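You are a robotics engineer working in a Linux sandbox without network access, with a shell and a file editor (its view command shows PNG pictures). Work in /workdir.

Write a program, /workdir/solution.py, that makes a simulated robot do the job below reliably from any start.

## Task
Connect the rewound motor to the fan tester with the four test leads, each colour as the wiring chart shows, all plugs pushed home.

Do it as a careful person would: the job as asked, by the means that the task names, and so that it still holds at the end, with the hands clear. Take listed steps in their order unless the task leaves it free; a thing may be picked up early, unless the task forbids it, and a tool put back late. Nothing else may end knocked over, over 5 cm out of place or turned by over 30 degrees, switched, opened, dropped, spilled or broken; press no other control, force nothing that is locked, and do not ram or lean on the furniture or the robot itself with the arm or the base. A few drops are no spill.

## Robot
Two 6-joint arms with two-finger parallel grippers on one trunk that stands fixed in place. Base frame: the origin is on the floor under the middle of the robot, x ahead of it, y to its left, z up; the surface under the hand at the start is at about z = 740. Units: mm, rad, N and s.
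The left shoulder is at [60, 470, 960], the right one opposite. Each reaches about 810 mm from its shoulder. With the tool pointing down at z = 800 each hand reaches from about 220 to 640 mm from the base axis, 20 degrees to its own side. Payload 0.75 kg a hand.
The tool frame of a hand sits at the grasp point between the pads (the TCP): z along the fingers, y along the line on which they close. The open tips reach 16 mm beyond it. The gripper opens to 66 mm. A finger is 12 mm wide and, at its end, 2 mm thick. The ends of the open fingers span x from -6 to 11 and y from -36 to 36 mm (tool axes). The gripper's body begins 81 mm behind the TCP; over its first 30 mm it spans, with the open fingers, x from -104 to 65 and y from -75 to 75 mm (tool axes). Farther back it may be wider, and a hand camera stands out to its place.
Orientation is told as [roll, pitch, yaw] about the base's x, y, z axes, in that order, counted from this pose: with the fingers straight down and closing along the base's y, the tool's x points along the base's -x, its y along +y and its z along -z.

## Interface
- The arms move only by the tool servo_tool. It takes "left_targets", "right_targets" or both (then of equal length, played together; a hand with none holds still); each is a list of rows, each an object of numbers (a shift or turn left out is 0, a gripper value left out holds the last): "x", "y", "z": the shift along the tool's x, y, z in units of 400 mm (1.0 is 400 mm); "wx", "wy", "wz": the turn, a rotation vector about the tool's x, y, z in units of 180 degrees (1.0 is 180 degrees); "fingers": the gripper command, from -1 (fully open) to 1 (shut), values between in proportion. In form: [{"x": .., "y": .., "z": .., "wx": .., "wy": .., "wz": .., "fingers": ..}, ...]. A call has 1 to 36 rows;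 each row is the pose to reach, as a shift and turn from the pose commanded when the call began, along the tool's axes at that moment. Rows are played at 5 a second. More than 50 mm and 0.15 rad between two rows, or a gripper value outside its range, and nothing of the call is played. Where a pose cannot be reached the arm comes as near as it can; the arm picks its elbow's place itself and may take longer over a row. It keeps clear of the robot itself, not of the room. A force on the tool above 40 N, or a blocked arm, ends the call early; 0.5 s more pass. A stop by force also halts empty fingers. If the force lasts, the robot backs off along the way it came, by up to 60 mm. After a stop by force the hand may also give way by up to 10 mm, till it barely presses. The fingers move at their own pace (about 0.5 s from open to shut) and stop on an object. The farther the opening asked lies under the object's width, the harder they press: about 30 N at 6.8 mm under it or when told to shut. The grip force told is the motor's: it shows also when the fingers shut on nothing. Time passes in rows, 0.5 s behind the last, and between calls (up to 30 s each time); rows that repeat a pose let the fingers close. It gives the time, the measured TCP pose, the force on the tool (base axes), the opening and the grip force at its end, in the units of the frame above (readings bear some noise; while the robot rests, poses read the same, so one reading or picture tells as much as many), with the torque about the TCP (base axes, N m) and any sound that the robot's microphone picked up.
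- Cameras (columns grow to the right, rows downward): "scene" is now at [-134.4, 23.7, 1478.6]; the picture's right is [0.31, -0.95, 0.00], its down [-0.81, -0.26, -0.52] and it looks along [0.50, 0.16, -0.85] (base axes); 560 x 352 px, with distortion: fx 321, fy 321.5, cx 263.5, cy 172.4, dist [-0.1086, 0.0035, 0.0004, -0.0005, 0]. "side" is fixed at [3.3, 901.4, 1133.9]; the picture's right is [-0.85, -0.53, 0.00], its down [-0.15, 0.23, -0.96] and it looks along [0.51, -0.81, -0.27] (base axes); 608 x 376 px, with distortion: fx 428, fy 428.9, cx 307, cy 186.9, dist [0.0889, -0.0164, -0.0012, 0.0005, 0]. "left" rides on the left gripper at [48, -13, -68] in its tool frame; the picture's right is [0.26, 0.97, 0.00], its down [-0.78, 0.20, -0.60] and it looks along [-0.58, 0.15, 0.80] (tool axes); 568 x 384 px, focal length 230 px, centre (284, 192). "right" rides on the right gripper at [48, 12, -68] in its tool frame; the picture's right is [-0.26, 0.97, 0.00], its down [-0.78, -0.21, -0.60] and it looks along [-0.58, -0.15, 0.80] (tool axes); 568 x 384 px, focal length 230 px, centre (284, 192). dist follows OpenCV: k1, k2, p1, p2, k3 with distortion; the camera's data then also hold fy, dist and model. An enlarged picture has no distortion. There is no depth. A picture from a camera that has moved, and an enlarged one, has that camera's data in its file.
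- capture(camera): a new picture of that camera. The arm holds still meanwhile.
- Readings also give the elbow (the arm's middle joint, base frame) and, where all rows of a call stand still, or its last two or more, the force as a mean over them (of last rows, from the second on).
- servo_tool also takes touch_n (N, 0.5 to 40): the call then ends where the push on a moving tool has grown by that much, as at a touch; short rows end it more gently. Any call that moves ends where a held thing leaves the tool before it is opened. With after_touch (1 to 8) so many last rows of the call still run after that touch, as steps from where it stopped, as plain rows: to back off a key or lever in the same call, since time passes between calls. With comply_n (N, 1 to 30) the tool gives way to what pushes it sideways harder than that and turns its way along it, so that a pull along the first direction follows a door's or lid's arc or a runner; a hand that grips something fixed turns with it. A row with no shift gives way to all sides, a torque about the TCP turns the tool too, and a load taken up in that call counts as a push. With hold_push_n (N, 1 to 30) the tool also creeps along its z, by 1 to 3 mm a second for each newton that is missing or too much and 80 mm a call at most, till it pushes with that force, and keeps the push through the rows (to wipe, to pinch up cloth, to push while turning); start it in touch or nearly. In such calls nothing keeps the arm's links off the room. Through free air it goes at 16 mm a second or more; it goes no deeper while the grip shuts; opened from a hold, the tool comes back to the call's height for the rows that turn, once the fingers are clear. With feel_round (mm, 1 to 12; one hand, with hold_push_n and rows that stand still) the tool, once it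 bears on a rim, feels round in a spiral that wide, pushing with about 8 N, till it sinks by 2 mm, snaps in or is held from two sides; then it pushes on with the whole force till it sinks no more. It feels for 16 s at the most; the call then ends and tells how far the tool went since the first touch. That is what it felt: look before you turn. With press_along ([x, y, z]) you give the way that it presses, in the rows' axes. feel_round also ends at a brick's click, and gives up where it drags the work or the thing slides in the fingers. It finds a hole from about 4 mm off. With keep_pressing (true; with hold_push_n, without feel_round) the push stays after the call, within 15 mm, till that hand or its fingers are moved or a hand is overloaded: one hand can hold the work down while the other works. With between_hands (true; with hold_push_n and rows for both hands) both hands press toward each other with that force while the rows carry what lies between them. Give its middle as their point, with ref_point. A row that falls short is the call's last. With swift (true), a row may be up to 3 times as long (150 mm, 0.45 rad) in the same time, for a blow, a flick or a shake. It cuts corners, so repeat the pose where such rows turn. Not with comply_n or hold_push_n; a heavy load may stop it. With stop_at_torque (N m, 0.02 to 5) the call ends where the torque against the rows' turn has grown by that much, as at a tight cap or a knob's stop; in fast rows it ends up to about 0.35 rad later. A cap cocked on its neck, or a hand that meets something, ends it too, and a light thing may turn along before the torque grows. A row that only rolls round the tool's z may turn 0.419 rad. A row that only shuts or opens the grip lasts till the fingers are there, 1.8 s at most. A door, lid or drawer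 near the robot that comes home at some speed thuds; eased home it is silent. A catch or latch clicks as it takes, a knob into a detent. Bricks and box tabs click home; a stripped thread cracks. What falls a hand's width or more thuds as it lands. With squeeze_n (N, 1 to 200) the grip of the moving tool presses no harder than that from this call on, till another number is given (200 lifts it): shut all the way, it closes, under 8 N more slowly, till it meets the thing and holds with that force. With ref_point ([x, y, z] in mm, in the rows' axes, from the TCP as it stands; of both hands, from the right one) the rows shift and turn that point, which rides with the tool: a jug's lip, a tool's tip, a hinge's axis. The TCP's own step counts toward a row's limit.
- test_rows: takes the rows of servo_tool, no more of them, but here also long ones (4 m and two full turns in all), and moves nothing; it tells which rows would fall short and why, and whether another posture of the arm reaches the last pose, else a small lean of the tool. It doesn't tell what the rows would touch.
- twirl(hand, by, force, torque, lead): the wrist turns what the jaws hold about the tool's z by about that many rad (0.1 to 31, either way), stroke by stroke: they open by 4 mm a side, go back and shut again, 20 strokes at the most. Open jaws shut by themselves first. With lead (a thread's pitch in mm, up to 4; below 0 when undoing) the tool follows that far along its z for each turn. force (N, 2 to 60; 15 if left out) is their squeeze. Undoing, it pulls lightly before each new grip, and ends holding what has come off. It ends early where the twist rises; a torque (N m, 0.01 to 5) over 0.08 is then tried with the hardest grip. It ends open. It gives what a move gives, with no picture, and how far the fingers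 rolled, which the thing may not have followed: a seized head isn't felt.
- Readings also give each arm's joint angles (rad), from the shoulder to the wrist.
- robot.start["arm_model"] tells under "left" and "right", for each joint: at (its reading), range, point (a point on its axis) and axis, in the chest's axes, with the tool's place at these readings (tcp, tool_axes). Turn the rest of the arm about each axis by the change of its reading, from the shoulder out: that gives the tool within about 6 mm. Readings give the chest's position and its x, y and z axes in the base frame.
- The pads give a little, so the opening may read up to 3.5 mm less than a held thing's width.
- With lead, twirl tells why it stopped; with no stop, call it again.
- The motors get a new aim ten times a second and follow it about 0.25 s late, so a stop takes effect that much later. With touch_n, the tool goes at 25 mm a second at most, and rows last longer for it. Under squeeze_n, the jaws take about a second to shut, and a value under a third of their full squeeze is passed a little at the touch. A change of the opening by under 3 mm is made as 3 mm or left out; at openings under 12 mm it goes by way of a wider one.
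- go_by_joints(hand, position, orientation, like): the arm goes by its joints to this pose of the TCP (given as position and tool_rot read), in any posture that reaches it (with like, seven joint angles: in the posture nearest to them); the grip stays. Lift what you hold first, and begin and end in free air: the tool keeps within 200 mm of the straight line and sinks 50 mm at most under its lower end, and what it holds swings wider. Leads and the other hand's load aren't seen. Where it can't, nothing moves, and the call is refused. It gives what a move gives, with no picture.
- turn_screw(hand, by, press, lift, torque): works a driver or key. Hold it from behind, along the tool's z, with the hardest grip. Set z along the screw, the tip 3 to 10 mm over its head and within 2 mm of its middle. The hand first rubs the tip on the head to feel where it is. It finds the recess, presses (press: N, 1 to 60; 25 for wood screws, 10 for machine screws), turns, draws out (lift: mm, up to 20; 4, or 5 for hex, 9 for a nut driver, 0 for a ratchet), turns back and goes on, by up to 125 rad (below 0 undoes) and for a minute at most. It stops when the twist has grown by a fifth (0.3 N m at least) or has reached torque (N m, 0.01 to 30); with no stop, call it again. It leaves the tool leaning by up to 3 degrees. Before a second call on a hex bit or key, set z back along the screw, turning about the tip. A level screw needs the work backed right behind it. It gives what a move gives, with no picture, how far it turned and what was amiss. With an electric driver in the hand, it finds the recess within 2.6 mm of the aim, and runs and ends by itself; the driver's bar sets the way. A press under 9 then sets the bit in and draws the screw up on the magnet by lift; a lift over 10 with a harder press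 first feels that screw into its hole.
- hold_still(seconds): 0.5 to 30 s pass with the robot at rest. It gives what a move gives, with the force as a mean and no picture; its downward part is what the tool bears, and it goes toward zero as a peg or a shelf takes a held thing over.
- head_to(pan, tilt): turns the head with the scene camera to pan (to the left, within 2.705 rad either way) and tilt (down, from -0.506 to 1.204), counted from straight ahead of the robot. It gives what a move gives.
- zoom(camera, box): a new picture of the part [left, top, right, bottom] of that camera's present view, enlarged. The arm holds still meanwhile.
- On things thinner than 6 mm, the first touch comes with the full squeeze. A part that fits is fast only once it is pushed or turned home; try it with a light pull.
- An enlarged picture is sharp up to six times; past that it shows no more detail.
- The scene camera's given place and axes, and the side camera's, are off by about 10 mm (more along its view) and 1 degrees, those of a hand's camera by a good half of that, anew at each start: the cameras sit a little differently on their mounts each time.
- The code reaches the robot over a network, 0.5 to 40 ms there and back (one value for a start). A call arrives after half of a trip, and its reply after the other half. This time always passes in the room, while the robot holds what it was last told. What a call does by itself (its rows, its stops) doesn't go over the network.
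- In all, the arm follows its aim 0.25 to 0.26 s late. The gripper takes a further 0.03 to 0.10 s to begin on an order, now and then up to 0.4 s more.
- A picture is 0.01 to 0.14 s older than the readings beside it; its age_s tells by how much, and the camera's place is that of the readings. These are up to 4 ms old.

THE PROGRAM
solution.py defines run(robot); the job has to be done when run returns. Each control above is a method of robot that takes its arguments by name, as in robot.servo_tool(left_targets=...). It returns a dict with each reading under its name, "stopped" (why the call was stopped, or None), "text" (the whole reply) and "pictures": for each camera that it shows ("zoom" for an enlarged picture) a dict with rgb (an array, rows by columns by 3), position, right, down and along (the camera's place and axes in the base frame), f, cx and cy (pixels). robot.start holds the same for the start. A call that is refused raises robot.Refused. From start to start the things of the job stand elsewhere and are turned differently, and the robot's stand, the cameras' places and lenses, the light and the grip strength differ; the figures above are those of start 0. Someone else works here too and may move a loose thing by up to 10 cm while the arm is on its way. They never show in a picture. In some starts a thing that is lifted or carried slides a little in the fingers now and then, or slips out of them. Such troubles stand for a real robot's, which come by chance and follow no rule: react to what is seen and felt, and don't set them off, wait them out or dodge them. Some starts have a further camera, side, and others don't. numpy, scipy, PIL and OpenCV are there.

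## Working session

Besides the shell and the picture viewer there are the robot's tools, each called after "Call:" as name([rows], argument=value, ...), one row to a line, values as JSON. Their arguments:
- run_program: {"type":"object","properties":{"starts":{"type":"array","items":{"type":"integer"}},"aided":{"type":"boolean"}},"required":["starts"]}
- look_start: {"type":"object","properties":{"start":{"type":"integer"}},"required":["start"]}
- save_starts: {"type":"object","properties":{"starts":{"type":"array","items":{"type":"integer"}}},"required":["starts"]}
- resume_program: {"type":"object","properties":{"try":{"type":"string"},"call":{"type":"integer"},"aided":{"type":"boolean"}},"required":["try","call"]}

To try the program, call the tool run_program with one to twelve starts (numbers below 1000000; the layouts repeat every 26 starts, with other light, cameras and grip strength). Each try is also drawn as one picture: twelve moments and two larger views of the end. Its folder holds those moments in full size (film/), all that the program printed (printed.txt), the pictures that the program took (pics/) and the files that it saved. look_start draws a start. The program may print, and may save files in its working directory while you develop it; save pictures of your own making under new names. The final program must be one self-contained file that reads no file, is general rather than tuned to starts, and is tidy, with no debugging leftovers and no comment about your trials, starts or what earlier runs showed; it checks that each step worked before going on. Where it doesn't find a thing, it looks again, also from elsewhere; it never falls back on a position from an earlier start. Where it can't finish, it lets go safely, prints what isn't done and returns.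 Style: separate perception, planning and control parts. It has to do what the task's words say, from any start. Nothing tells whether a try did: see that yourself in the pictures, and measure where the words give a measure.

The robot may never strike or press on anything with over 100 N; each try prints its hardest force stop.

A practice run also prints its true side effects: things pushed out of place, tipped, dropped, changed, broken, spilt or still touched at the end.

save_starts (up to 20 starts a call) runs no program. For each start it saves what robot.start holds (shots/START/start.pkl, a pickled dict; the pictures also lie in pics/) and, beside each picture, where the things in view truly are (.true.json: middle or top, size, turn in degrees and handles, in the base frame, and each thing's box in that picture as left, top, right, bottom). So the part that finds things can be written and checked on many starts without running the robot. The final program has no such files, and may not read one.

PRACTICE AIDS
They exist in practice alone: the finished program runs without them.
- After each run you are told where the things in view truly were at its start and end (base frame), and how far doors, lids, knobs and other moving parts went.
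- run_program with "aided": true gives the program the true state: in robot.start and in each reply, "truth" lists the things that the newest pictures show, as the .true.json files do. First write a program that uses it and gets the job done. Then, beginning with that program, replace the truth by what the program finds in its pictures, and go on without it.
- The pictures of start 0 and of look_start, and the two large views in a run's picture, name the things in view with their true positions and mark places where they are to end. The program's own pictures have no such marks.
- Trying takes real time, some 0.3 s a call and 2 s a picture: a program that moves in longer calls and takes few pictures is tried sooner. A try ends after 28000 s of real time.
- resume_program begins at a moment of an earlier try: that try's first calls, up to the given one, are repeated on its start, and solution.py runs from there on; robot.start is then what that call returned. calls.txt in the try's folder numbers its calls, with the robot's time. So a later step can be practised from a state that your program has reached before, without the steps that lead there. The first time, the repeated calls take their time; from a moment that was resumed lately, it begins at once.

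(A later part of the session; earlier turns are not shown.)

```bash
cd /workdir; cat dev/src/a_head.py dev/src/b_view.py dev/src/c_plug.py
```

```text
"""Connect the rewound motor to the fan tester with the four test leads.

The head camera finds the two socket panels and the plugs and reads the wiring chart. Each plug
is then taken from the bench by a tilted hand, lined up with its socket by that hand's camera,
pushed home and checked. Units: mm, rad, N. Poses are in the base frame unless told otherwise.
"""
import copy
import itertools
from dataclasses import dataclass, field, replace

import cv2
import numpy as np
from scipy import ndimage
from scipy.spatial.transform import Rotation

# =================================================================================================
# Geometry and the shapes of things
# =================================================================================================

DEG = np.pi / 180
BENCH_Z = 740.0
SIDES = {"left": 1, "right": -1}  # each with the sign of its y
COLOURS = ("black", "blue", "yellow", "red")

# A plug's frame: origin in the middle of its square body, x toward the pin, z up.
BODY_LENGTH, BODY_WIDTH, PIN_LENGTH, SLEEVE_LENGTH = 30.0, 13.0, 14.0, 10.0
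PIN_TIP = BODY_LENGTH / 2 + PIN_LENGTH
PLUG_Z = BENCH_Z + BODY_WIDTH / 2
PROUD_DEPTH = 10.0  # about so far the pin is in when a plug has not snapped home

# A panel's frame: origin on its face amid the sockets, x into the panel, y to the left, z up.
SOCKET_PITCH = 46.0
SOCKET_Y = SOCKET_PITCH * np.array([1.5, 0.5, -0.5, -1.5])
SOCKET_Z = BENCH_Z + 48.5
RING_RADIUS, HOLE_RADIUS = 10.55, 2.15
SIGHT_BIAS = (-1.6, 0.0, 1.3)  # where a held pin truly is, from where the hand's camera puts it

# The instruments behind their panels, as blocks: from x, to x, half width, height over the bench.
INSTRUMENT_BLOCKS = {"motor": ((0, 30, 100, 86), (30, 145, 100, 130)), "tester": ((0, 130, 105, 150),)}

FINGER_END, WIDE_OPEN = 16.0, 66.0
FINGERTIPS, DOWN = np.array([0, 0, FINGER_END]), np.array([0.0, 0.0, -1.0])
TOOL_DOWN = np.diag([-1.0, 1.0, -1.0])


def unit(vector):
    vector = np.asarray(vector, float)
    return vector / np.maximum(np.linalg.norm(vector, axis=-1, keepdims=True), 1e-9)


def wrapped(angle):
    return (angle + np.pi) % (2 * np.pi) - np.pi


def ramp(value, low, high):
    return np.clip((value - low) / (high - low), 0.0, 1.0)


def grid(*axes):
    """All combinations of the axes' values, one to a row."""
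    return np.stack(np.meshgrid(*axes, indexing="ij"), -1).reshape(-1, len(axes)).astype(float)


def turn(axes, *angles):
    """The rotation by these angles about the named axes, each carried along by those before."""
    return Rotation.from_euler(axes.upper(), angles if len(angles) > 1 else angles[0]).as_matrix()


class Pose:
    """A rigid placement. pose @ pose chains two of them, pose @ points carries points."""

    def __init__(self, position=(0, 0, 0), axes=None):
        self.position = np.array(position, float)
        self.axes = np.eye(3) if axes is None else np.array(axes, float)

    def __matmul__(self, other):
        if isinstance(other, Pose):
            return Pose(self @ other.position, self.axes @ other.axes)
        return np.asarray(other, float) @ self.axes.T + self.position

    @property
    def inverse(self):
        return Pose(-self.position @ self.axes, self.axes.T)

    @property
    def heading(self):
        return np.arctan2(self.axes[1, 0], self.axes[0, 0])

    @property
    def level(self):
        return level_pose(*self.position, self.heading)

    def shifted(self, shift):
        """This pose, moved along the axes that it is given in."""
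        return Pose(self.position + shift, self.axes)

    def stepped(self, step):
        """This pose, moved by a shift and a rotation vector in its own axes."""
        return self @ Pose(step[:3], Rotation.from_rotvec(step[3:]).as_matrix())

    def step_to(self, other):
        gap = self.inverse @ other
        return np.r_[gap.position, Rotation.from_matrix(gap.axes).as_rotvec()]


def level_pose(x, y, z, heading):
    return Pose((x, y, z), turn("z", heading))


def finger_corners(sign, opening, length=60.0):
    """Corners of one finger in the tool frame: of its end first, then of a cut this far behind."""
    corners = []
    for back in (0.0, length):
        inner, outer = opening / 2 + 0.09 * back, opening / 2 + 1.4 + 0.442 * back
        near, far = 5.06 + 0.217 * back, -5.06 - 0.316 * back
        corners += [(x, sign * y, FINGER_END - back)
                    for x, y in ((near, inner), (far, inner), (far, outer), (near, outer))]
    return np.array(corners)


def rounded_body(radius=1.5):
    """Points on the eight rounded corners of a plug's body."""
    half = np.array([BODY_LENGTH, BODY_WIDTH, BODY_WIDTH]) / 2 - radius
    octant = unit(grid(*[range(4)] * 3)[1:]) * radius + half
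    return (grid(*[(-1, 1)] * 3)[:, None] * octant).reshape(-1, 3)


def turned_part(*cuts):
    """Points on circles about the x axis, each given as (x, radius)."""
    angle = np.linspace(0, 2 * np.pi, 24, endpoint=False)
    return np.array([(x, r * np.cos(a), r * np.sin(a)) for x, r in cuts for a in angle])


PLUG_BODY = rounded_body()
PLUG_PIN = turned_part((BODY_LENGTH / 2, 2.0), (PIN_TIP - 2, 2.0), (PIN_TIP, 0.5))
PLUG_SLEEVE = turned_part((-BODY_LENGTH / 2, 4.2), (-BODY_LENGTH / 2 - SLEEVE_LENGTH, 3.0))
PLUG_CORD = turned_part((-BODY_LENGTH / 2 - SLEEVE_LENGTH + 1, 3.0), (-45, 8.0))


# =================================================================================================
# Perception: pictures and outline fitting
# =================================================================================================

class View:
    """A picture with its camera's pose (x right, y down, z along the view)."""

    def __init__(self, picture, camera=None, tool=None, opening=None):
        self.rgb = np.asarray(picture["rgb"], np.float32)
        axes = np.stack([picture["right"], picture["down"], picture["along"]], 1)
        self.camera = camera or Pose(picture["position"], Rotation.from_matrix(axes).as_matrix())
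        self.focal = np.array([picture["f"], picture.get("fy") or picture["f"]])
        self.centre = np.array([picture["cx"], picture["cy"]]) - 0.5
        self.bulge = 0.0 if picture.get("dist") is None else picture["dist"][0]
        self.size = np.array(self.rgb.shape[1::-1])
        self.tool = tool
        self.clear = np.ones(self.rgb.shape[:2], np.float32)
        if opening is not None:
            for sign in (1, -1):
                self.hide(tool @ finger_corners(sign, opening, 72.0), 0.3)

    def project(self, points):
        local = self.camera.inverse @ points
        flat = local[..., :2] / np.maximum(local[..., 2:], 1.0)
        if self.bulge:
            flat = flat * (1 + self.bulge * np.minimum((flat ** 2).sum(-1, keepdims=True), 2.0))
        return flat * self.focal + self.centre

    def rays(self, pixels):
        flat = (np.asarray(pixels, float) - self.centre) / self.focal
        return np.concatenate([flat, np.ones_like(flat[..., :1])], -1) @ self.camera.axes.T

    def on_plane(self, pixels, plane, axis):
        """Where the pixels' rays meet the plane across this axis of a pose, in that pose's frame."""
        origin, rays = plane.inverse @ self.camera.position, self.rays(pixels) @ plane.axes
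        return origin - rays * (origin[axis] / rays[..., axis:axis + 1])

    def scale_at(self, point):
        """Pixels to a millimetre at this point."""
        return self.focal[0] / max((self.camera.inverse @ point)[2], 1.0)

    def silhouette(self, points, margin=0.0):
        """Mask of the convex shape spanned by the points, grown by a margin in mm."""
        mask = np.zeros(self.clear.shape, np.uint8)
        hull = np.round(cv2.convexHull(self.project(points).astype(np.float32)) * 8).astype(np.int32)
        cv2.fillConvexPoly(mask, hull, 1, shift=3)
        if margin:
            width = 2 * round(margin * self.scale_at(points.mean(0))) + 1
            cv2.polylines(mask, [hull], True, 1, min(width, 99), shift=3)
        return mask.astype(np.float32)

    def hide(self, points, margin):
        """Mark what the convex shape covers as not to be relied on."""
        self.clear = self.clear * (1 - self.silhouette(points, margin))

    def warp(self, image, points):
        """The image at a two-dimensional array of points; 0 outside the picture."""
        return sample(image, self.project(points))


def sample(image, pixels):
    """The image between its pixels, at an array of places of any shape; 0 outside."""
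    places = np.asarray(pixels, np.float32).reshape(-1, 2)
    count = len(places)
    places = np.pad(places, ((0, -count % 512), (0, 0))).reshape(-1, 512, 2)
    if not count:
        return np.zeros(np.shape(pixels)[:-1] + image.shape[2:], np.float32)
    values = cv2.remap(image, np.clip(places, -1e4, 1e4), None, cv2.INTER_LINEAR)
    return values.reshape((-1,) + image.shape[2:])[:count].reshape(np.shape(pixels)[:-1] + image.shape[2:])


def blurred(image, sigma):
    return cv2.GaussianBlur(image, (0, 0), sigma)


@dataclass
class Edges:
    """Points of a model's outline in one view; the image falls off along their normals."""
    view: View
    image: np.ndarray
    points: np.ndarray
    normals: np.ndarray
    least_step: float


def outline_normals(view, pose, points, tangents, outward):
    """Unit normals, in the picture, of an outline with these tangents and outward directions."""
    here = view.project(pose @ points)
    along = unit(view.project(pose @ (points + 0.01 * tangents)) - here)
    normals = along[:, ::-1] * (1, -1)
    side = ((view.project(pose @ (points + 0.01 * outward)) - here) * normals).sum(1)
    return normals * np.sign(side)[:, None]


def convex_outline(view, pose, cloud, spacing):
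    """Evenly spread points of a convex shape's outline, with their normals in the picture."""
    pixels = view.project(pose @ cloud)
    order = cv2.convexHull(pixels.astype(np.float32), returnPoints=False)[:, 0]
    order = np.r_[order, order[0]]
    sides = np.diff(pixels[order], axis=0)
    run = np.r_[0, np.cumsum(np.linalg.norm(sides, axis=1))]
    at = np.arange(0, run[-1], max(spacing * view.scale_at(pose.position), 1.5))
    points = np.stack([np.interp(at, run, cloud[order, axis]) for axis in range(3)], 1)
    normals = unit(sides[np.searchsorted(run, at, "right") - 1])[:, ::-1] * (1, -1)
    side = ((view.project(pose @ points) - pixels.mean(0)) * normals).sum(1)
    return points, normals * np.sign(side)[:, None]


def search_edges(edges, pose, reach):
    """For each outline point the sharpest fall of the image within reach (mm) along its normal.

    Returns the pixels found, whether each point can be seen, and whether it showed an edge.
    """
    view = edges.view
    half = max(2.5, reach * view.scale_at(pose @ edges.points.mean(0)))
    offsets = np.arange(-np.ceil(half) - 2, np.ceil(half) + 2.1, 0.5)
    start = view.project(pose @ edges.points)
    lines = start[:, None] + offsets[:, None] * edges.normals[:, None]
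    across = edges.normals[:, None, ::-1] * (1, -1)
    profile = sum(sample(edges.image, lines + k * across) for k in (-1, 0, 1)) / 3
    usable = ndimage.minimum_filter1d(sample(view.clear, lines), 7, axis=1) > 0.9
    fall = -ndimage.gaussian_filter1d(profile, 1.8, axis=1, order=1, mode="nearest") * 6
    fall = np.where(usable, fall, 0.0)
    best = (fall * (1 - 0.3 * (offsets / half) ** 2))[:, 3:-3].argmax(1) + 3
    rows = np.arange(len(best))
    before, peak, after = (fall[rows, best + k] for k in (-1, 0, 1))
    between = np.clip((before - after) / np.minimum(2 * (before - 2 * peak + after), -1e-9), -1, 1)
    found = start + (offsets[best] + 0.5 * between)[:, None] * edges.normals
    good = (peak > edges.least_step) & usable[rows, best - 1] & usable[rows, best + 1]
    return found, usable[:, len(offsets) // 2], good


@dataclass
class Fit:
    """A fitted pose, the share of the visible outline that agrees with it, and how much did."""
    pose: Pose
    share: float
    count: int


def fit_outline(outline, guess, spread, reaches, prior=None, tolerance=0.35):
    """Move a model till its outline lies on the pictures' edges.

    outline(pose) gives a list of Edges. spread is the doubt (mm, rad) in the prior pose along its
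    own axes. The search narrows through the reaches (mm); tolerance (mm) is what counts as agreeing.
    """
    pose, prior, stiffness = guess, prior or guess, 1 / np.asarray(spread, float)
    visible, agreeing = 0, 0
    for reach in reaches:
        matches, visible = [], 0
        for edges in outline(pose):
            if len(edges.points):
                found, seen, good = search_edges(edges, pose, reach)
                visible += (seen | good).sum()
                scale = edges.view.scale_at(pose @ edges.points.mean(0))
                matches.append((edges.view, edges.points[good], found[good], edges.normals[good] / scale))
        if sum(len(match[1]) for match in matches) < 6:
            return Fit(pose, 0.0, 0)

        def misses(trial):
            return np.concatenate([((view.project(trial @ points) - found) * normals).sum(1)
                                   for view, points, found, normals in matches])

        for narrowing in (1.0, 0.5, 0.25, 0.15):
            miss = misses(pose)
            slopes = np.stack([misses(pose.stepped(s)) - miss for s in np.eye(6) * 1e-4], 1) / 1e-4
            width = max(reach * narrowing, 0.4 * tolerance)
            weight = 1 / (1 + (miss / width) ** 2) / (width + tolerance)
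            step = np.linalg.lstsq(np.r_[slopes * weight[:, None], np.diag(stiffness)],
                                   np.r_[-miss * weight, pose.step_to(prior) * stiffness], rcond=None)[0]
            pose = pose.stepped(step)
        agreeing = int((np.abs(misses(pose)) < tolerance).sum())
    return Fit(pose, agreeing / max(visible, 1), agreeing)


def calibrate_hand_camera(picture, tool, opening):
    """The hand camera's true pose in the tool frame, from the outline of the open fingers."""
    view = View(picture)
    stated = tool.inverse @ view.camera
    darkness = -blurred(view.rgb.max(2), 0.7)
    points, tangents, outward = [], [], []
    for sign in (1, -1):
        corners = finger_corners(sign, opening, 1.0)
        for first, second, length, count, out in ((3, 7, 32, 14, (1, sign, 0)), (1, 5, 50, 14, (-1, 0, 0)),
                                                  (0, 1, 1, 6, (0, 0, 1))):
            run = (corners[second] - corners[first]) * length
            points += [corners[first] + run * part for part in np.linspace(0.12, 0.9, count)]
            tangents += [unit(run)] * count
            outward += [out] * count
    points, tangents, outward = np.array(points), np.array(tangents), np.array(outward, float)

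    def outline(pose):
        return [Edges(view, darkness, points, outline_normals(view, pose, points, tangents, outward), 10.0)]

    fit = fit_outline(outline, tool, (6, 6, 6, 0.012, 0.012, 0.012), (12, 8, 4, 2, 1, 1), tolerance=0.2)
    return fit.pose.inverse @ tool @ stated, fit.share


# =================================================================================================
# Perception: plugs
# =================================================================================================

# Weights of red, green and blue that make each plug stand out from wood, shadow and panels.
CONTRAST = {"black": (-2, 0, 1), "red": (1, -2, 0), "yellow": (0, 1, -2), "blue": (-1.3, 0, 1)}


def against_wood(view):
    """The logarithms of each pixel's red, green and blue over those of the bench top about it."""
    logs = np.log(blurred(view.rgb, 0.8) + 4)
    coarse = logs[::4, ::4]
    warm, cool = coarse[..., 0] - coarse[..., 1], coarse[..., 2] - coarse[..., 1]
    woody = (warm > 0.08) & (warm < 0.55) & (cool < -0.08) & (cool > -0.6) & (coarse[..., 1] > np.log(45))
    woody &= view.clear[::4, ::4] > 0
    usual = np.median(coarse[woody], 0) if woody.sum() > 100 else np.log((140, 108, 82))
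    weight = np.float32(woody & (np.ptp(coarse - usual, axis=2) < 0.25))
    near = blurred(np.float32(coarse - usual) * weight[..., None], 10) / (blurred(weight, 10)[..., None] + 0.05)
    return logs - usual - cv2.resize(near, view.size.tolist())


def colour_mask(view, colour):
    """From 0 to 1: how surely each pixel shows a plug of this colour, even in a highlight, or "wood"."""
    logs = against_wood(view)
    red, blue, light = logs[..., 0] - logs[..., 1], logs[..., 2] - logs[..., 1], logs[..., 1]
    factors = {
        "red": [(red, 0.3, 0.6), (logs[..., 0], -0.9, -0.6)],
        "yellow": [(blue + red - 0.5 * light.clip(0), -0.35, -0.6), (blue, 0.0, -0.12), (red, 0.45, 0.25),
                   (light, -0.9, -0.6)],
        "blue": [(blue, 0.35, 0.6), (red, -0.25, -0.42)],
        "black": [(blue - red, 0.05, 0.2), (light + 2 * red, -0.3, -0.65), (blue - red, 1.1, 0.8)],
        "wood": [(np.hypot(red, blue), 0.3, 0.2), (light, -1.1, -0.8)],
    }[colour]
    return (np.prod([ramp(*factor) for factor in factors], 0) * view.clear).astype(np.float32)


def other_leads(view, colour):
    """From 0 to 1: how surely each pixel shows a lead of another colour than this."""
    masks = {name: colour_mask(view, name) for name in COLOURS}
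    masks["black"] *= 1 if colour == "black" else ramp(against_wood(view)[..., 1], -0.3, -0.6)
    own = masks.pop(colour)
    return np.max(list(masks.values()), 0) * (1 - own)


def plug_match(view, mask, places, headings):
    """How well a plug lying at each of the places with each of the headings explains the mask."""
    sight = places.mean(0) - view.camera.position
    smear = sight[:2] / abs(sight[2]) * BODY_WIDTH / 2
    body = grid(np.linspace(-13, 13, 7), (-5, 0, 5))
    sleeve, pin = grid((-19, -22, -25), (0,)), grid((22, 26), (0,))
    cord = grid((-34, -42), np.arange(-9, 10, 3))
    scores = np.empty((len(places), len(headings)))
    for index, heading in enumerate(headings):
        axes = turn("z", heading)[:, :2]
        ahead, aside = np.abs(smear @ axes[:2]) + (BODY_LENGTH / 2 + 2.5, BODY_WIDTH / 2 + 2.5)
        border = np.r_[grid(np.linspace(-12, 12, 5), (-aside, aside)), grid((ahead,), (-5, 5))]

        def seen(pattern):
            return view.warp(mask, places[:, None] + pattern @ axes.T)

        tail = seen(cord).reshape(len(places), 2, -1).max(2).mean(1)
        scores[:, index] = (seen(body).mean(1) - seen(border).mean(1)
                            + 0.15 * (seen(sleeve).mean(1) + tail) - 0.1 * seen(pin).mean(1))
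    return scores


def align_plug(view, mask, guess, reach, swing):
    """The level pose within a reach and a swing of a guess that best explains the mask: (score, pose)."""
    place, heading = guess.position, guess.heading
    for shifts, turns in ((np.arange(-reach, reach + 1, 3.0), np.arange(-swing, swing + 1, 12.0)),
                          (np.arange(-3, 3.1, 1.0), np.arange(-10, 11, 2.5))):
        near, headings = place + grid(shifts, shifts, (0,)), heading + turns * DEG
        scores = ndimage.uniform_filter1d(plug_match(view, mask, near, headings), 3, axis=1, mode="nearest")
        at, angle = np.unravel_index(scores.argmax(), scores.shape)
        place, heading = near[at], headings[angle]
    return scores.max(), level_pose(*place, wrapped(heading))


def find_plugs(view, colour, centre, extent):
    """Plugs of this colour on the bench within the extent about a centre, as (score, pose)."""
    mask, wood = colour_mask(view, colour), colour_mask(view, "wood")
    xs, ys = (np.arange(c - e, c + e, 1.5) for c, e in zip(centre, extent))
    places = grid(xs, ys, (PLUG_Z,)).reshape(len(xs), len(ys), 3)
    top = view.warp(mask, places)
    blobs = (blurred(top, 3.0) - blurred(top, 10.0)) * (blurred(view.warp(wood, places), 12.0) > 0.2)
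    peaks = np.argwhere((blobs == ndimage.maximum_filter(blobs, 17)) & (blobs > 0.3))
    plugs = []
    for peak in sorted(map(tuple, peaks), key=lambda at: -blobs[at])[:14]:
        score, pose = align_plug(view, mask, Pose(places[peak]), 9, 180)
        whole = view.warp(view.clear, pose @ grid((-22, 0, 18), (-7, 7), (0,))).min() > 0.9
        flanks = view.warp(wood, pose @ grid(np.arange(-15, 16, 5), (-22, -17, 17, 22), (0,)))
        if whole and flanks.mean() > 0.3:
            plugs.append((score, pose))
    return best_apart(plugs)


def best_apart(plugs, least_score=0.7):
    """The scored plugs that are good enough, best first, without repeats."""
    kept = []
    for score, pose in sorted(plugs, key=lambda plug: -plug[0]):
        if score > least_score and all(np.linalg.norm(pose.position - p.position) > 40 for _, p in kept):
            kept.append((score, pose))
    return kept


def plug_contrast(view, colour):
    """An image in which a plug of this colour is lighter than what lies about it."""
    return blurred(view.rgb @ np.float32(CONTRAST[colour]), 0.8)


def fit_plug(view, image, guess, spread, reaches, flanks=True):
    """Fit a plug's body and cable sleeve to a close view, with or without the lower edges of its flanks."""
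    near_end = np.sign((guess.inverse @ view.camera.position)[0])

    def outline(pose):
        edges = []
        for part, others in ((PLUG_BODY, (PLUG_PIN, PLUG_SLEEVE, PLUG_CORD)), (PLUG_SLEEVE, (PLUG_BODY, PLUG_CORD))):
            points, normals = convex_outline(view, pose, part, 0.5)
            covered = sum(view.silhouette(pose @ other, 0.5) for other in others)
            free = sample(covered, view.project(pose @ points)) < 0.1
            if part is PLUG_BODY and not flanks:
                free &= (points[:, 2] > BODY_WIDTH / 2 - 2.5) | (points[:, 0] * near_end > BODY_LENGTH / 2 - 1.4)
            edges.append(Edges(view, image, points[free], normals[free], 12.0))
        return edges

    return fit_outline(outline, guess, spread, reaches)


def best_fit(fits, enough=0.85):
    """The best of the fits; those after one that is good enough are not worked out."""
    tried = []
    for fit in fits:
        tried.append(fit)
        if fit.share > enough and fit.count > 45:
            break
    return max(tried, key=lambda fit: fit.count * fit.share)


def fit_lying_plug(view, colour, guess, spread, reach=15):
    """Fit a plug that lies within a reach of a guess. It may be propped up or rolled by a cord.

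    A black plug differs from its shadow by hue alone, and its flanks mirror the bench.
    """
    image = plug_contrast(view, colour)
    if colour == "black":
        image = image / 2 + np.log(blurred(view.rgb, 0.9) + 6) @ np.float32((-150, 0, 150))
    _, aligned = align_plug(view, colour_mask(view, colour), guess, reach, 12)
    nearer = unit(view.camera.position - aligned.position)
    shifted = [(aligned.shifted(step * nearer) @ Pose(shift), spread)
               for step in (0, 8) for shift in grid((0, -5, 5), (0, -4, 4), (0,))]
    propped = [(aligned @ Pose(axes=turn("yx", pitch, roll)), np.maximum(spread, (0, 0, 0, 0.3, 0.1, 0)))
               for pitch, roll in grid((0, -0.2, 0.2), (0, -0.4, 0.4, 0.78))]
    starts = [(guess, spread)] + shifted + propped
    return best_fit(fit_plug(view, image, *start, (4, 2, 1, 1), colour != "black") for start in starts)


def unrolled(plug):
    """A plug's pose without its roll about the pin."""
    return Pose(plug.position, turn("zy", plug.heading, -np.arcsin(plug.axes[2, 0])))


def lies_reversed(view, colour, plug):
    """Whether the nearer end of a fitted plug shows the pin in place of the sleeve, or the other way round."""
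    end = np.sign((plug.inverse @ view.camera.position)[0])
    across = unrolled(plug) @ grid((23 * end, 24 * end), np.arange(-6, 6.1, 0.5), (0,))
    width = 12.5 * view.warp(colour_mask(view, colour), across).mean()
    unhidden = view.warp(view.clear * (1 - other_leads(view, colour)), across[:, None]).mean()
    log("direction", end, width, unhidden)  #DBG
    return width > 5 if end > 0 else width < 2 and unhidden > 0.7


def lies_under_cord(view, colour, plug):
    """Whether another lead lies across a fitted plug's body."""
    top = unrolled(plug) @ grid(np.arange(-13, 14), np.arange(-3, 4), (BODY_WIDTH / 2,))
    cover = view.warp(other_leads(view, colour), top).sum()
    log("cover", cover)  #DBG
    return cover > 15


def fit_held_plug(view, colour, held):
    """Fit the plug between the fingers, allowing for a slide. Poses are in the tool frame."""
    image = plug_contrast(view, colour)
    slides = [(0, 0, 0), (-5, 0, 0), (5, 0, 0), (0, -3, 0), (0, 3, 0), (0, 0, -0.2), (0, 0, 0.2), (10, 0, 0), (-10, 0, 0)]
    best = best_fit(fit_plug(view, image, view.tool @ held.stepped((ahead, 0, up, 0, pitch, 0)),
                             (3, 0.3, 3, 0.005, 0.04, 0.005), (2.5, 1.5, 1, 1)) for ahead, up, pitch in slides)
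    return Fit(view.tool.inverse @ best.pose, best.share, best.count)


def hide_plug(view, pose):
    for part in (PLUG_BODY, PLUG_PIN, PLUG_SLEEVE):
        view.hide(pose @ part, 0.5)
```

```bash
cd /workdir; cat dev/src/d_panel.py dev/src/e_chart.py dev/src/h_kin.py
```

```text
# =================================================================================================
# Perception: socket panels
# =================================================================================================

@dataclass
class Panel:
    """An instrument's socket panel: its pose, its print, and the colours plugged in, by socket.

    proud holds the sockets whose plugs have not snapped home yet.
    """
    name: str
    pose: Pose
    pattern: np.ndarray
    words: np.ndarray
    plugs: dict = field(default_factory=dict)
    proud: set = field(default_factory=set)


def facing(face, socket, roll, gap, above=0.0):
    """The pose of a plug that points at a socket with its tip this gap before a panel's face."""
    return face @ Pose((-PIN_TIP - gap, SOCKET_Y[socket], above), turn("x", roll))


def hide_standing_plugs(view, face, sockets):
    for socket in sockets:
        view.hide(face @ grid((-44, 0), SOCKET_Y[socket] + np.array((-8, 8)), (-8, 8)), 0.5)


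def shows_plug(view, face, socket, colour):
    """Whether a plug of this colour stands in the socket."""
    top = facing(face, socket, 0.0, -PIN_LENGTH) @ grid(np.arange(-12, 13, 3), (-3, 0, 3), (BODY_WIDTH / 2,))
    log("inspect", colour, view.warp(colour_mask(view, colour), top).mean())  #DBG
    return view.warp(colour_mask(view, colour), top).mean() > 0.3


def circle(radius, count):
    """Points of a circle on a panel's face, about its origin."""
    angle = np.linspace(0, 2 * np.pi, count, endpoint=False)
    return radius * np.stack([0 * angle, np.cos(angle), np.sin(angle)], 1)


def find_socket_rows(view, centre, extent):
    """Rows of four sockets (dark holes amid even, light rings) near a place, as (score, pose)."""
    light = np.log(blurred(view.rgb[..., 0], 0.7) + 4)
    xs, ys = (np.arange(c - e, c + e, 1.0) for c, e in zip(centre, extent))
    places = grid(xs, ys, (SOCKET_Z,)).reshape(len(xs), len(ys), 3)
    ring = np.stack([view.warp(light, places + point) for point in circle(6.5, 10)])
    holes = np.clip(2 * ring.min(0) - ring.max(0) - view.warp(light, places), 0, 0.5)
    holes = ndimage.maximum_filter(holes * (view.warp(view.clear, places) > 0.9), 3)
    headings = np.arange(-50, 50.1, 1.0) * DEG
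    scores = np.zeros((len(headings),) + holes.shape, np.float32)
    for score, heading in zip(scores, headings):
        for y in SOCKET_Y:
            shift = np.array([[1, 0, -y * np.cos(heading)], [0, 1, y * np.sin(heading)]])
            score += cv2.warpAffine(holes, shift, holes.shape[::-1]) / 2
    scores, rows = ndimage.uniform_filter(scores, 3), []
    for _ in range(2):
        angle, i, j = np.unravel_index(scores.argmax(), scores.shape)
        rows.append((scores[angle, i, j], level_pose(*places[i, j], headings[angle])))
        scores[:, np.linalg.norm(places - places[i, j], axis=2) < 170] = 0
    return best_apart(rows, 0.8)


def face_points(ys, zs):
    """Points of a panel's face as the rows and columns of a picture taken from the front."""
    return np.stack(np.broadcast_arrays(0.0, ys[None, ::-1], zs[::-1, None]), -1)


def face_pattern(view, pose, margin=(0, 0)):
    """The print about the sockets, 1 mm a pixel and freed of shading, and where it can be seen."""
    aside, up = margin
    pixels = view.project(pose @ face_points(np.arange(-95.0 - aside, 96 + aside), np.arange(-15.0 - up, 33 + up)))
    seen = (sample(view.clear, pixels) > 0.9).astype(np.float32)
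    light = np.sqrt(sample(view.rgb[..., 0], pixels)) * seen
    fine, coarse = (blurred(light, sigma) / (blurred(seen, sigma) + 1e-3) for sigma in (1.2, 5.0))
    return (fine - coarse) * seen, seen


def match_face(view, panel, guess, reach):
    """Where a panel's print shows within reach (aside, up) of a guess, or nearer or farther: (correlation, pose)."""
    pattern, weight = panel.pattern.copy(), np.ones_like(panel.pattern)
    for socket in panel.plugs:
        column = int(95 - SOCKET_Y[socket])
        pattern[22:, column - 16:column + 17] = weight[22:, column - 16:column + 17] = 0

    def best_at(depth, roll):
        pose = guess @ Pose((-depth * (guess.inverse @ view.camera.position)[0], 0, 0), turn("x", roll * DEG))
        image, seen = face_pattern(view, pose, reach)
        product, shown, power = (cv2.matchTemplate(first, second, cv2.TM_CCORR) for first, second in (
            (image, pattern), (seen, pattern ** 2), (image ** 2, weight)))
        scores = product / np.sqrt(np.maximum(shown, 0.5 * (pattern ** 2).sum()) * np.maximum(power, 1.0))
        row, column = np.unravel_index(scores.argmax(), scores.shape)
        return scores.max(), pose @ Pose((0, reach[0] - column, reach[1] - row)), depth, roll

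    best = (0.0, guess, 0.0, 0.0)
    for depths, rolls in ((np.arange(-0.3, 0.31, 0.05), np.arange(-12, 13, 4)), ((-0.02, 0, 0.02), (-1.5, 0, 1.5))):
        best = max((best_at(*trial) for trial in grid(depths, rolls) + best[2:]), key=lambda match: match[0])
    return best[:2]


def fit_sockets(views, guess, spread, reaches, prior=None):
    """Fit a panel's pose to its rings and holes, in views taken from one camera pose."""
    lights = [blurred(view.rgb[..., 0], 0.7) for view in views]

    def outline(pose):
        edges = []
        for radius, count, sign, step in ((RING_RADIUS, 48, 1, 5.0), (HOLE_RADIUS, 20, -1, 20.0)):
            outward = np.tile(circle(1.0, count), (4, 1))
            points = radius * outward + np.repeat(grid((0,), SOCKET_Y, (0,)), count, 0)
            for view, light in zip(views, lights):
                normals = outline_normals(view, pose, points, np.cross((1, 0, 0), outward), outward)
                edges.append(Edges(view, sign * light, points, normals, step))
        return edges

    return fit_outline(outline, guess, spread, reaches, prior)


def row_slip(view, panel, face):
    """How far aside of this pose, by whole sockets, a panel's words are read; None if none is read."""
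    ranked = sorted(((socket_words(view, face @ Pose((0, slip, 0))) * panel.words).sum(1).max(), slip)
                    for slip in SOCKET_PITCH * np.arange(-2, 3))
    (second, _), (best, slip) = ranked[-2:]
    log("words", best, second, slip)  #DBG
    return slip if best > max(0.92, second + 0.06) else None


def locate_sockets(view, panel, guess):
    """A panel near a guess in a hand's view: (pose, likeness of its print, whether its words bear that out)."""
    likeness, face = match_face(view, panel, guess, (100, 44))
    for _ in range(2):
        bare = copy.copy(view)
        hide_standing_plugs(bare, face, panel.plugs)
        fit = fit_sockets([bare], face, (20, 20, 20, 0.1, 0.1, 0.1), (3, 2, 1, 1), guess)
        dbg(view, "high", ringpts(fit.pose))  #DBG
        log("lookout", likeness, fmt(guess.step_to(fit.pose)), fit.share, fit.count)  #DBG
        face = fit.pose if fit.share > 0.4 else face
        slip = row_slip(view, panel, face)
        if not slip:
            break
        face = face @ Pose((0, slip, 0))
    return face, likeness, slip == 0


def stood_on_bench(view, face):
    """The upright pose, at the sockets' known height, that shows them where this pose does."""
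    ends = view.on_plane(view.project(face @ grid((0,), SOCKET_Y[::3], (0,))), Pose((0, 0, SOCKET_Z)), 2)
    across = ends[0] - ends[1]
    return level_pose(*ends.mean(0)[:2], SOCKET_Z, np.arctan2(-across[0], across[1]))


def fit_upright(view, guess):
    """Fit the pose of a panel that stands on the bench to a view from afar."""
    return stood_on_bench(view, fit_sockets([view], guess, (3, 3, 0.3, 0.003, 0.003, 0.05), (2, 1, 1)).pose)


def follow_panel(view, panel):
    """A panel's pose in a view from afar. It is the old one unless the words show it elsewhere."""
    for swing in (0, 15, -15, 28, -28):
        likeness, face = match_face(view, panel, panel.pose @ Pose(axes=turn("z", swing * DEG)), (115, 50))
        face = stood_on_bench(view, face)
        moved = panel.pose.step_to(face)
        log("track", panel.name, swing, likeness, fmt(moved))  #DBG
        if likeness > 0.45 and np.linalg.norm(moved[:3]) < 4 and abs(moved[5]) < 2 * DEG:
            break
        if likeness > 0.55:
            bare = copy.copy(view)
            hide_standing_plugs(bare, face, panel.plugs)
            face = fit_upright(bare, face)
            slip = row_slip(view, panel, face)
            if slip is not None:
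                return face @ Pose((0, slip, 0))
    return panel.pose


def describe_panel(view, face):
    """The panel at this pose. The motor's is dark and the tester's light."""
    ring, ground = (np.median(view.warp(view.rgb[..., 1], face @ circle(radius, 12) + face.axes[:, 1] * 23))
                    for radius in (6.5, 15.0))
    name = "motor" if ground < 0.5 * ring else "tester"
    return Panel(name, face, face_pattern(view, face)[0], socket_words(view, face))

# =================================================================================================
# Perception: the wiring chart
# =================================================================================================

def ink_colour(passed):
    """The name of an ink that lets this share of the paper's red, green and blue through."""
    red, green, blue = passed
    if max(passed) - min(passed) < 0.15:
        return "black"
    return "blue" if blue > red else "yellow" if green - blue > red - green else "red"


def find_chart_bars(view, middle):
    """The chart's coloured bars about an upright plane through a point, or None.

    Returns each colour's left and right end in that plane, which need not be the board's own.
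    """
    plane = Pose(middle) @ face_points(np.arange(-560.0, 561), np.arange(-200.0, 261))
    image = blurred(view.warp(view.rgb, plane), 0.8)
    paper = cv2.morphologyEx(image, cv2.MORPH_CLOSE, np.ones((45, 1))) + 1
    passed = image / paper
    ink = (passed.min(2) < 0.68) & (paper.min(2) > 0.6 * paper.max(2)) & (paper.min(2) > 60)
    labels, _ = ndimage.label(ndimage.binary_opening(ink, np.ones((5, 21))))
    bars = {colour: [] for colour in COLOURS}
    for index, (_, span) in enumerate(ndimage.find_objects(labels), 1):
        if 130 < span.stop - span.start < 300:
            rows, columns = np.nonzero(labels == index)
            line = np.polyfit(columns, rows, 1)
            if np.std(rows - np.polyval(line, columns)) < 4.5:
                ends = [plane[0, x] - (0, 0, np.polyval(line, x)) for x in (span.start, span.stop - 1)]
                bars[ink_colour(np.median(passed[rows, columns], 0))].append(np.array(ends))

    def unevenness(stack):
        steps = np.diff(sorted(stack, key=lambda bar: bar[0, 2]), axis=0)
        return np.abs(steps - steps.mean(0)).max()

    stack = min(itertools.product(*bars.values()), key=unevenness, default=None)
    return dict(zip(COLOURS, stack)) if stack and unevenness(stack) < 12 else None


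def word_shape(patch):
    """The word amid a patch, brought to a standard place and size."""
    ink = np.abs(patch - np.median(np.r_[patch[0], patch[-1], patch[:, 0], patch[:, -1]]))
    strength = np.percentile(ink, 97) + 1e-3
    labels, _ = ndimage.label(ink > 0.45 * strength)
    rim = np.r_[labels[0], labels[-1], labels[:, 0], labels[:, -1], 0]
    rows, columns = np.nonzero(~np.isin(labels, rim))
    if len(rows) < 20:
        return np.zeros(48 * 24)
    places = grid(np.linspace(-2.1, 2.1, 48), np.linspace(-2.0, 2.0, 24))
    places = places * (columns.std(), rows.std()) + (columns.mean(), rows.mean())
    shape = blurred(sample(ink.astype(np.float32), places).reshape(48, 24), 1.0).ravel()
    return unit(shape - shape.mean())


def chart_words(view, bars, end):
    """The shapes of the words at the left (0) or right (1) ends of the bars, in COLOURS' order."""
    rows = sorted(COLOURS, key=lambda colour: -bars[colour][0, 2])
    ends = view.project(np.concatenate([bars[colour] for colour in rows]))
    to_picture = cv2.findHomography(grid(range(4), (0, 1)), ends)[0]
    box = grid(np.linspace(-0.345, 0.345, 48), np.linspace(-0.195, 0.195, 86)).reshape(48, 86, 2)
    boxes = [box + (rows.index(colour), 1.235 if end else -0.235) for colour in COLOURS]
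    return np.array([word_shape(sample(view.rgb[..., 1], cv2.perspectiveTransform(box, to_picture)))
                     for box in boxes])


def socket_words(view, pose):
    """The shapes of the words printed above a panel's sockets."""
    patch = face_points(np.arange(-22, 22, 0.4), np.arange(11, 32, 0.4))
    return np.array([word_shape(view.warp(view.rgb[..., 1], pose @ (patch + (0, y, 0)))) for y in SOCKET_Y])


def match_words(on_chart, on_panel):
    """Each colour's socket by the likeness of the words, or None if that is in doubt."""
    likeness = on_chart @ on_panel.T
    ranked = sorted((likeness[range(4), order].sum(), order) for order in itertools.permutations(range(4)))
    (second, _), (best, order) = ranked[-2:]
    return dict(zip(COLOURS, order)) if best > 2.2 and best - second > 0.15 else None

# =================================================================================================
# Planning: the arms' kinematics
# =================================================================================================

SHOULDERS = {side: np.array([60.0, 470.0 * sign, 960.0]) for side, sign in SIDES.items()}
UPPER_ARM, FOREARM, HAND_LENGTH = 305.8, 300.0, 200.0
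JOINT_SLACK = np.array([0.008, 0.028, 0.02, 0.022, 0.012, 0.03])
JOINT_FRICTION = np.array([0.003, 0.012, 0.007, 0.0055, 0.008, 0.0045])  # as the bend that it holds
JOINT_STIFFNESS = np.array([60e3, 250e3, 270e3, 25e3, 70e3, 10e3])  # N mm to a radian


def joint_angles(side, pose):
    """Waist, upper arm's lean, elbow, forearm roll, wrist bend and wrist roll for a tool pose.

    Where the wrist lies out of reach, the arm is told as stretched toward it.
    """
    x, y, z = pose.position - HAND_LENGTH * pose.axes[:, 2] - SHOULDERS[side]
    span, waist, slope = np.linalg.norm((x, y, z)), np.arctan2(y, x), np.arctan2(np.hypot(x, y), z)
    raised, dropped = (np.arccos(np.clip((a * a + span * span - b * b) / (2 * a * span), -1, 1))
                       for a, b in ((UPPER_ARM, FOREARM), (FOREARM, UPPER_ARM)))
    hand = turn("zy", waist, slope + dropped).T @ pose.axes
    return np.array([waist, slope - raised, raised + dropped, np.arctan2(hand[1, 2], hand[0, 2]),
                     np.arccos(np.clip(hand[2, 2], -1, 1)), np.arctan2(hand[2, 1], -hand[2, 0])])


def arm_frames(side, joints):
    """The poses of elbow, wrist and tool at these joint angles."""
    waist, lean, elbow, *hand = joints
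    upper = Pose(SHOULDERS[side], turn("zy", waist, lean)) @ Pose((0, 0, UPPER_ARM), turn("y", elbow))
    wrist = upper @ Pose((0, 0, FOREARM), turn("zyz", *hand))
    return upper, wrist, wrist @ Pose((0, 0, HAND_LENGTH))


def jacobian(side, pose):
    """How the tool's position and its turn about the base's axes change with each joint."""
    joints = joint_angles(side, pose)
    here = arm_frames(side, joints)[2]
    steps = np.array([here.step_to(arm_frames(side, joints + nudge)[2]) for nudge in np.eye(6) * 1e-5]) / 1e-5
    return np.r_[here.axes @ steps.T[:3], here.axes @ steps.T[3:]]
```

```bash
cd /workdir; cat dev/src/i_plan.py
```

```text
# =================================================================================================
# Planning: grasps, approaches and routes
# =================================================================================================

TILTS = np.array([20, 25, 30, 15, 35]) * DEG
ROLLS = np.arange(-40, 41, 5) * DEG
SKEWS = np.array([0, -15, 15, -30, 30]) * DEG
WRIGGLES = np.array([12, 7, 4]) * DEG
SOCKET_OPENING = 24.0
LAYOVER_COST, TOW_COST = 25.0, 10.0
PIN_HANDLE = 28.0


@dataclass
class Box:
    """An obstacle, by its lowest and highest corner in a pose's frame."""
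    pose: Pose
    low: tuple
    high: tuple

    @property
    def corners(self):
        return self.pose @ grid(*zip(self.low, self.high))

    def distance(self, points):
        """How near the points come; below 0 if one is inside."""
        local = self.pose.inverse @ points
        beyond = np.maximum(self.low - local, local - self.high)
        return (np.linalg.norm(np.maximum(beyond, 0), axis=-1) + np.minimum(beyond.max(-1), 0)).min()


ROBOT_DECK = Box(Pose(), (-400, -700, 0), (172, 700, 833))


def obstacles(panels, but=None):
    """The robot's deck, the instruments and the plugs in them, but for one given as (instrument, socket)."""
    boxes, foot = [ROBOT_DECK], BENCH_Z - SOCKET_Z
    for panel in panels:
        boxes += [Box(panel.pose, (near, -half, foot), (far, half, foot + top))
                  for near, far, half, top in INSTRUMENT_BLOCKS[panel.name]]
        boxes += [Box(panel.pose, (-42, SOCKET_Y[k] - 7, -7), (0, SOCKET_Y[k] + 7, 7))
                  for k in panel.plugs if (panel.name, k) != but]
    return boxes


def block(low, high):
    """Points that fill a box, about 14 mm apart."""
    return grid(*[np.linspace(a, b, int((b - a) / 14) + 2) for a, b in zip(low, high)])


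def hand_points(side):
    """Points that fill the fingers, and the rest of a hand with its cameras, in the tool frame."""
    fingers = [finger_corners(sign, SOCKET_OPENING, back) for sign in (1, -1) for back in range(15, 100, 14)]
    camera = Pose((48, -13 * SIDES[side], -68), turn("y", -37 * DEG))
    body = [block((-36, -76, -112), (36, 76, -81)), block((-104, -24, -140), (65, 24, -94)),
            block((-32, -32, -225), (32, 32, -112)), camera @ block((-22, -26, -28), (22, 26, 2))]
    return np.concatenate(fingers), np.concatenate(body)


HAND_POINTS = {side: hand_points(side) for side in SIDES}


def clearance(side, tool, boxes, doubt=0.0):
    """How far the hand and forearm keep from the boxes and from what lies on the bench.

    The fingers, which the camera guides, count as farther off than they are, and the rest as
    nearer by the doubt.
    """
    elbow, wrist, _ = arm_frames(side, joint_angles(side, tool))
    forearm = np.linspace(wrist.position, elbow.position, 12)
    fingers, body = (tool @ points for points in HAND_POINTS[side])
    gaps = [(box.distance(fingers) + 6, box.distance(body) - doubt, box.distance(forearm) - 35) for box in boxes]
    return min(body[:, 2].min() - BENCH_Z - 6, np.min(gaps))


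def strain(side, tool):
    """0 for a pose well within the arm's joint ranges, rising to infinity at their ends."""
    waist, lean, elbow, forearm_roll, bend, wrist_roll = joint_angles(side, tool)
    room = np.array([elbow - 0.33, 1.36 - lean, 2.8 - elbow, bend - 0.15, 2.15 - bend,
                     2.4 - abs(forearm_roll), 2.98 - abs(wrist_roll), 1.9 - abs(waist)])
    return np.inf if room.min() < 0 else (ramp(room, 0.3, 0) ** 2).sum() * 3


def risk(side, tools, boxes, doubt=0.0):
    """The cost of working at these tool poses: infinite if one can't be reached or collides."""
    cost, gap = max(strain(side, tool) for tool in tools), np.inf
    for tool in tools:
        if cost == np.inf or (gap := min(gap, clearance(side, tool, boxes, doubt))) < 5:
            return np.inf
    return cost + 8 * ramp(gap, 26, 5) ** 2


def cheapest(options):
    """Of the (cost, choice) pairs the one with the least cost; (infinity, None) if there is none."""
    return min(options, key=lambda option: option[0], default=(np.inf, None))


@dataclass
class Grasp:
    """How a hand takes a lying plug: leaning back over the cable (tilt), aside (roll), and askew.

    The fingertips come down this far ahead of the body's middle. A grasp that is towing serves
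    only to draw the plug out of a tight place, by its body or by its pin.
    """
    side: str
    tilt: float
    roll: float = 0.0
    skew: float = 0.0
    ahead: float = 0.0
    towing: bool = False

    @property
    def by_pin(self):
        return self.ahead > BODY_LENGTH / 2

    @property
    def opening(self):
        skew, roll = np.abs(np.sin((self.skew, self.roll)))
        return 16 + 10 * skew if self.by_pin else 23 + 16 * skew + 7 * roll

    @property
    def rise(self):
        """How much higher the middle between the open fingertips is than the lower one."""
        return self.opening / 2 * abs(np.sin(self.roll))

    @property
    def squared(self):
        """This grasp once the fingers have closed and squared the plug up."""
        return replace(self, roll=self.roll * self.by_pin, skew=np.pi * round(self.skew / np.pi))

    @property
    def held(self):
        """The held plug's pose in the tool frame."""
        return self.squared.tool(Pose()).inverse

    def tool(self, plug, above=0.0):
        """The tool's pose with the open fingers astride the plug, or this far above that."""
        tips = (self.ahead - 1, 3 * np.sin(self.roll) * np.cos(self.skew), above - 3 + self.rise)
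        lean = turn("zxy", self.skew, self.roll, -self.tilt) @ TOOL_DOWN
        return plug.level @ Pose(tips, lean) @ Pose((0, 0, -FINGER_END))

    def standoff(self, plug):
        """The tool's pose for a first look at the plug."""
        return self.tool(plug, 15.0) @ Pose((0, 0, -110))


def plug_roll(plug):
    """How far the plug's uppermost face is rolled out of the level."""
    return wrapped(4 * np.arctan2(plug.axes[2, 1], plug.axes[2, 2])) / 4


def lookout(side, face, socket, roll):
    """The tool's pose from which its camera sees past a held plug to the row of sockets."""
    plug = facing(face, socket, roll, 40.0, 95.0).shifted(face.axes[:, 1] * SIDES[side] * 22)
    return plug @ Grasp(side, 28 * DEG).held.inverse


def overlook(side, face):
    """The tool's pose for a first look at a panel, well clear of it."""
    return face @ Pose((-125, SIDES[side] * 45, 160), turn("y", -35 * DEG) @ TOOL_DOWN)


@dataclass
class Approach:
    """How far a plug is rolled about its pin at the socket, and how far to each side of that when pushed."""
    roll: float
    wriggle: float


def plan_insertion(side, held, face, socket, boxes):
    """The best way to bring a plug so held into a socket: (cost, approach).

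    The farther the line of the push passes from the shoulder, the less hard the arm can push.
    """
    lever = abs((face.inverse @ SHOULDERS[side])[1] - SOCKET_Y[socket])
    rolls, wriggles = grid(ROLLS, WRIGGLES).T
    costs = (rolls / (30 * DEG)) ** 2 + (WRIGGLES[0] - wriggles) / DEG + (max(lever - 430, 0) / 55) ** 2
    options = []
    for cost, roll, wriggle in sorted(zip(costs, rolls, wriggles)):
        if cost < min(cheapest(options)[0], LAYOVER_COST):
            plugs = [facing(face, socket, roll + swing, -PIN_LENGTH - 2) for swing in (-wriggle, wriggle)]
            tools = [plug @ held.inverse for plug in (*plugs, facing(face, socket, roll, 15))]
            cost += risk(side, [*tools, lookout(side, face, socket, roll)], boxes)
            options.append((cost, Approach(roll, wriggle)))
    return cheapest(options)


def plan_grasp(plain, plug, boxes):
    """The best way to take a lying plug by rolling and skewing a plain grasp: (cost, grasp).

    Fingers that are rolled too far would close on the body's edges, or over the pin.
    """
    rolls, skews = grid(ROLLS, SKEWS).T
    awry = np.abs(0.55 * rolls if plain.by_pin else rolls * np.cos(plain.skew) - plug_roll(plug))
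    costs = (awry / (14 * DEG)) ** 2 + (rolls / (28 * DEG)) ** 2 + (skews / (14 * DEG)) ** 2
    options = []
    for cost, roll, skew in sorted(zip(np.where(awry < 21 * DEG, costs, np.inf), rolls, skews)):
        if cost < cheapest(options)[0]:
            grasp = replace(plain, roll=roll, skew=plain.skew + skew)
            tools = [grasp.tool(plug), grasp.tool(plug, 30), grasp.tool(plug, 60), grasp.standoff(plug)]
            options.append((cost + risk(grasp.side, tools, boxes, doubt=11.0), grasp))
    return cheapest(options)


def plan_connection(plug, face, socket, boxes, failed=()):
    """The best grasp with which a lying plug can be brought into a socket: (cost, grasp).

    A grasp from which the plug has to be laid down again on its way costs LAYOVER_COST more.
    """
    options = []
    for tilt, side in itertools.product(TILTS, SIDES):
        cost = ((tilt - TILTS[0]) / (8 * DEG)) ** 2 + 4 * sum((g.side, g.tilt) == (side, tilt) for g in failed)
        cost += min(plan_insertion(side, Grasp(side, tilt).held, face, socket, boxes)[0], LAYOVER_COST)
        if cost < cheapest(options)[0]:
            grasp_cost, grasp = plan_grasp(Grasp(side, tilt), plug, boxes)
            options.append((cost + grasp_cost, grasp))
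    return cheapest(options)


def plan_tow(plug, boxes, failed=(), covered=False):
    """The best grasp, of the body or the pin and from either end, for towing a plug: (cost, grasp).

    Fingers at the pin lean away from the body. They alone can take a plug that lies under a cord.
    """
    ways = [] if covered else [(0, tilt, skew) for tilt in (15, 35, 0) for skew in (0, 180)]
    ways += [(PIN_HANDLE, 15, 180), (PIN_HANDLE, -15, 0), (PIN_HANDLE, 30, 180), (PIN_HANDLE, -30, 0)]
    options = []
    for (ahead, tilt, skew), side in itertools.product(ways, SIDES):
        plain = Grasp(side, tilt * DEG, 0.0, skew * DEG, ahead, towing=True)
        cost = 2 * plain.by_pin + sum(2 * (g.ahead == ahead) + 3 * ((g.side, g.tilt) == (side, plain.tilt)) for g in failed)
        if cost < cheapest(options)[0]:
            grasp_cost, grasp = plan_grasp(plain, plug, boxes)
            options.append((cost + grasp_cost, grasp))
    return cheapest(options)


def plan_regrasp(face, socket, boxes, failed=()):
    """The best way to take a plug that stands in a socket: (cost, (grasp, approach))."""
    options = []
    for tilt, side in itertools.product(TILTS, SIDES):
        cost, approach = plan_insertion(side, Grasp(side, tilt).held, face, socket, boxes)
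        cost += ((tilt - TILTS[0]) / (8 * DEG)) ** 2 + 3 * sum(g.side == side for g in failed)
        options.append((cost, (Grasp(side, tilt), approach)))
    return cheapest(options)


def plan_pickup(plug, face, socket, boxes, failed, covered=False):
    """The grasp for a lying plug, or None.

    A plug that lies too tight or under a cord, or that withstands other tries, is towed.
    """
    cost, grasp = plan_connection(plug, face, socket, boxes, failed)
    excess = cost - min(plan_regrasp(face, socket, boxes)[0], LAYOVER_COST)
    if len(failed) in ((0, 1, 3) if covered else (2, 4)):
        excess = np.inf
    if excess > TOW_COST:
        tow_cost, tow = plan_tow(plug, boxes, failed, covered)
        if tow_cost + TOW_COST < excess:
            return tow
    return grasp if cost < np.inf else None


def plan_lift(grasp, tool, plug, boxes):
    """Tool poses that lift a plug. If there is room, its free end is first drawn out from under any cord."""
    drawn = plug.level.axes[:, 0] * (45 if grasp.by_pin else -28)
    for shifts in ([(0, 0, 8), drawn + (0, 0, 10), drawn + (0, 0, 77)], [(0, 0, 32), drawn / 2 + (0, 0, 77)]):
        path = [tool.shifted(shift) for shift in shifts]
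        if risk(grasp.side, path[1:], boxes, doubt=11.0) < np.inf:
            return path
    return [tool.shifted((0, 0, 77))]


def plan_layover(side, tool, held, face, socket, boxes, clutter):
    """A place to lay a held plug, from where it can go to its socket; None if there is none.

    clutter(plug) tells from 0 to 1 how much already lies about a place.
    """
    near, present = facing(face, socket, 0.0, 110.0).position, (tool @ held).heading
    headings = (present, *np.array((0, -45, 45, -90, 90)) * DEG)
    places = [level_pose(x, y, PLUG_Z, heading)
              for x, y, heading in grid(np.arange(270, 460, 20), np.arange(-250, 451, 20), headings)]
    places.sort(key=lambda plug: np.linalg.norm(plug.position - near) + 1200 * clutter(plug)
                + 70 * abs(wrapped(plug.heading - present)))
    free = (plug for plug in places
            if risk(side, [plug.shifted((0, 0, above)) @ held.inverse for above in (0, 50)], boxes, doubt=15.0) < 2)
    least, options = plan_regrasp(face, socket, boxes)[0], []
    for plug in itertools.islice(free, 20):
        options.append((plan_connection(plug, face, socket, boxes)[0], plug))
        if options[-1][0] < least + 3:
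            break
    return cheapest(options)[1]


def joint_path(side, poses):
    """Tool poses at short steps while the joints go evenly from each of these poses to the next."""
    path = []
    for first, second in itertools.pairwise(joint_angles(side, pose) for pose in poses):
        count = int(np.abs(second - first) @ (16, 14, 10, 7, 8, 6)) + 1
        path += [arm_frames(side, joints)[2] for joints in np.linspace(first, second, count + 1)[1:]]
    return path


def plan_route(side, start, goal, boxes):
    """Tool poses that lead to a goal round the boxes, by the least detour up and toward the robot."""
    wanted = min(45.0, *(clearance(side, pose, boxes) - 2 for pose in (start, goal)))
    floor = min(start.position[2], goal.position[2], BENCH_Z + 100) - 5
    detours = grid((0, 60, 130), (0, 60, 130), (0, 60, 120))
    routes = []
    for rise, descent, back in sorted(detours, key=lambda detour: detour @ (1, 1, 1.2)):
        vias = [start.shifted((0, 0, rise)), goal.shifted((0, 0, descent))]
        if back:
            middle = joint_path(side, vias)
            vias.insert(1, middle[len(middle) // 2].shifted((-back, 0, 0)))
        if all(strain(side, via) < np.inf or via.position.tolist() == end.position.tolist()
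               for via, end in zip(vias, (start, start, goal) if back else (start, goal))):
            path = joint_path(side, [start, *vias, goal])
            lack = max(max(wanted - clearance(side, pose, boxes), floor - pose.position[2]) for pose in path)
            routes.append((lack, path))
            if lack <= 0:
                break
    return cheapest(routes)[1]
```

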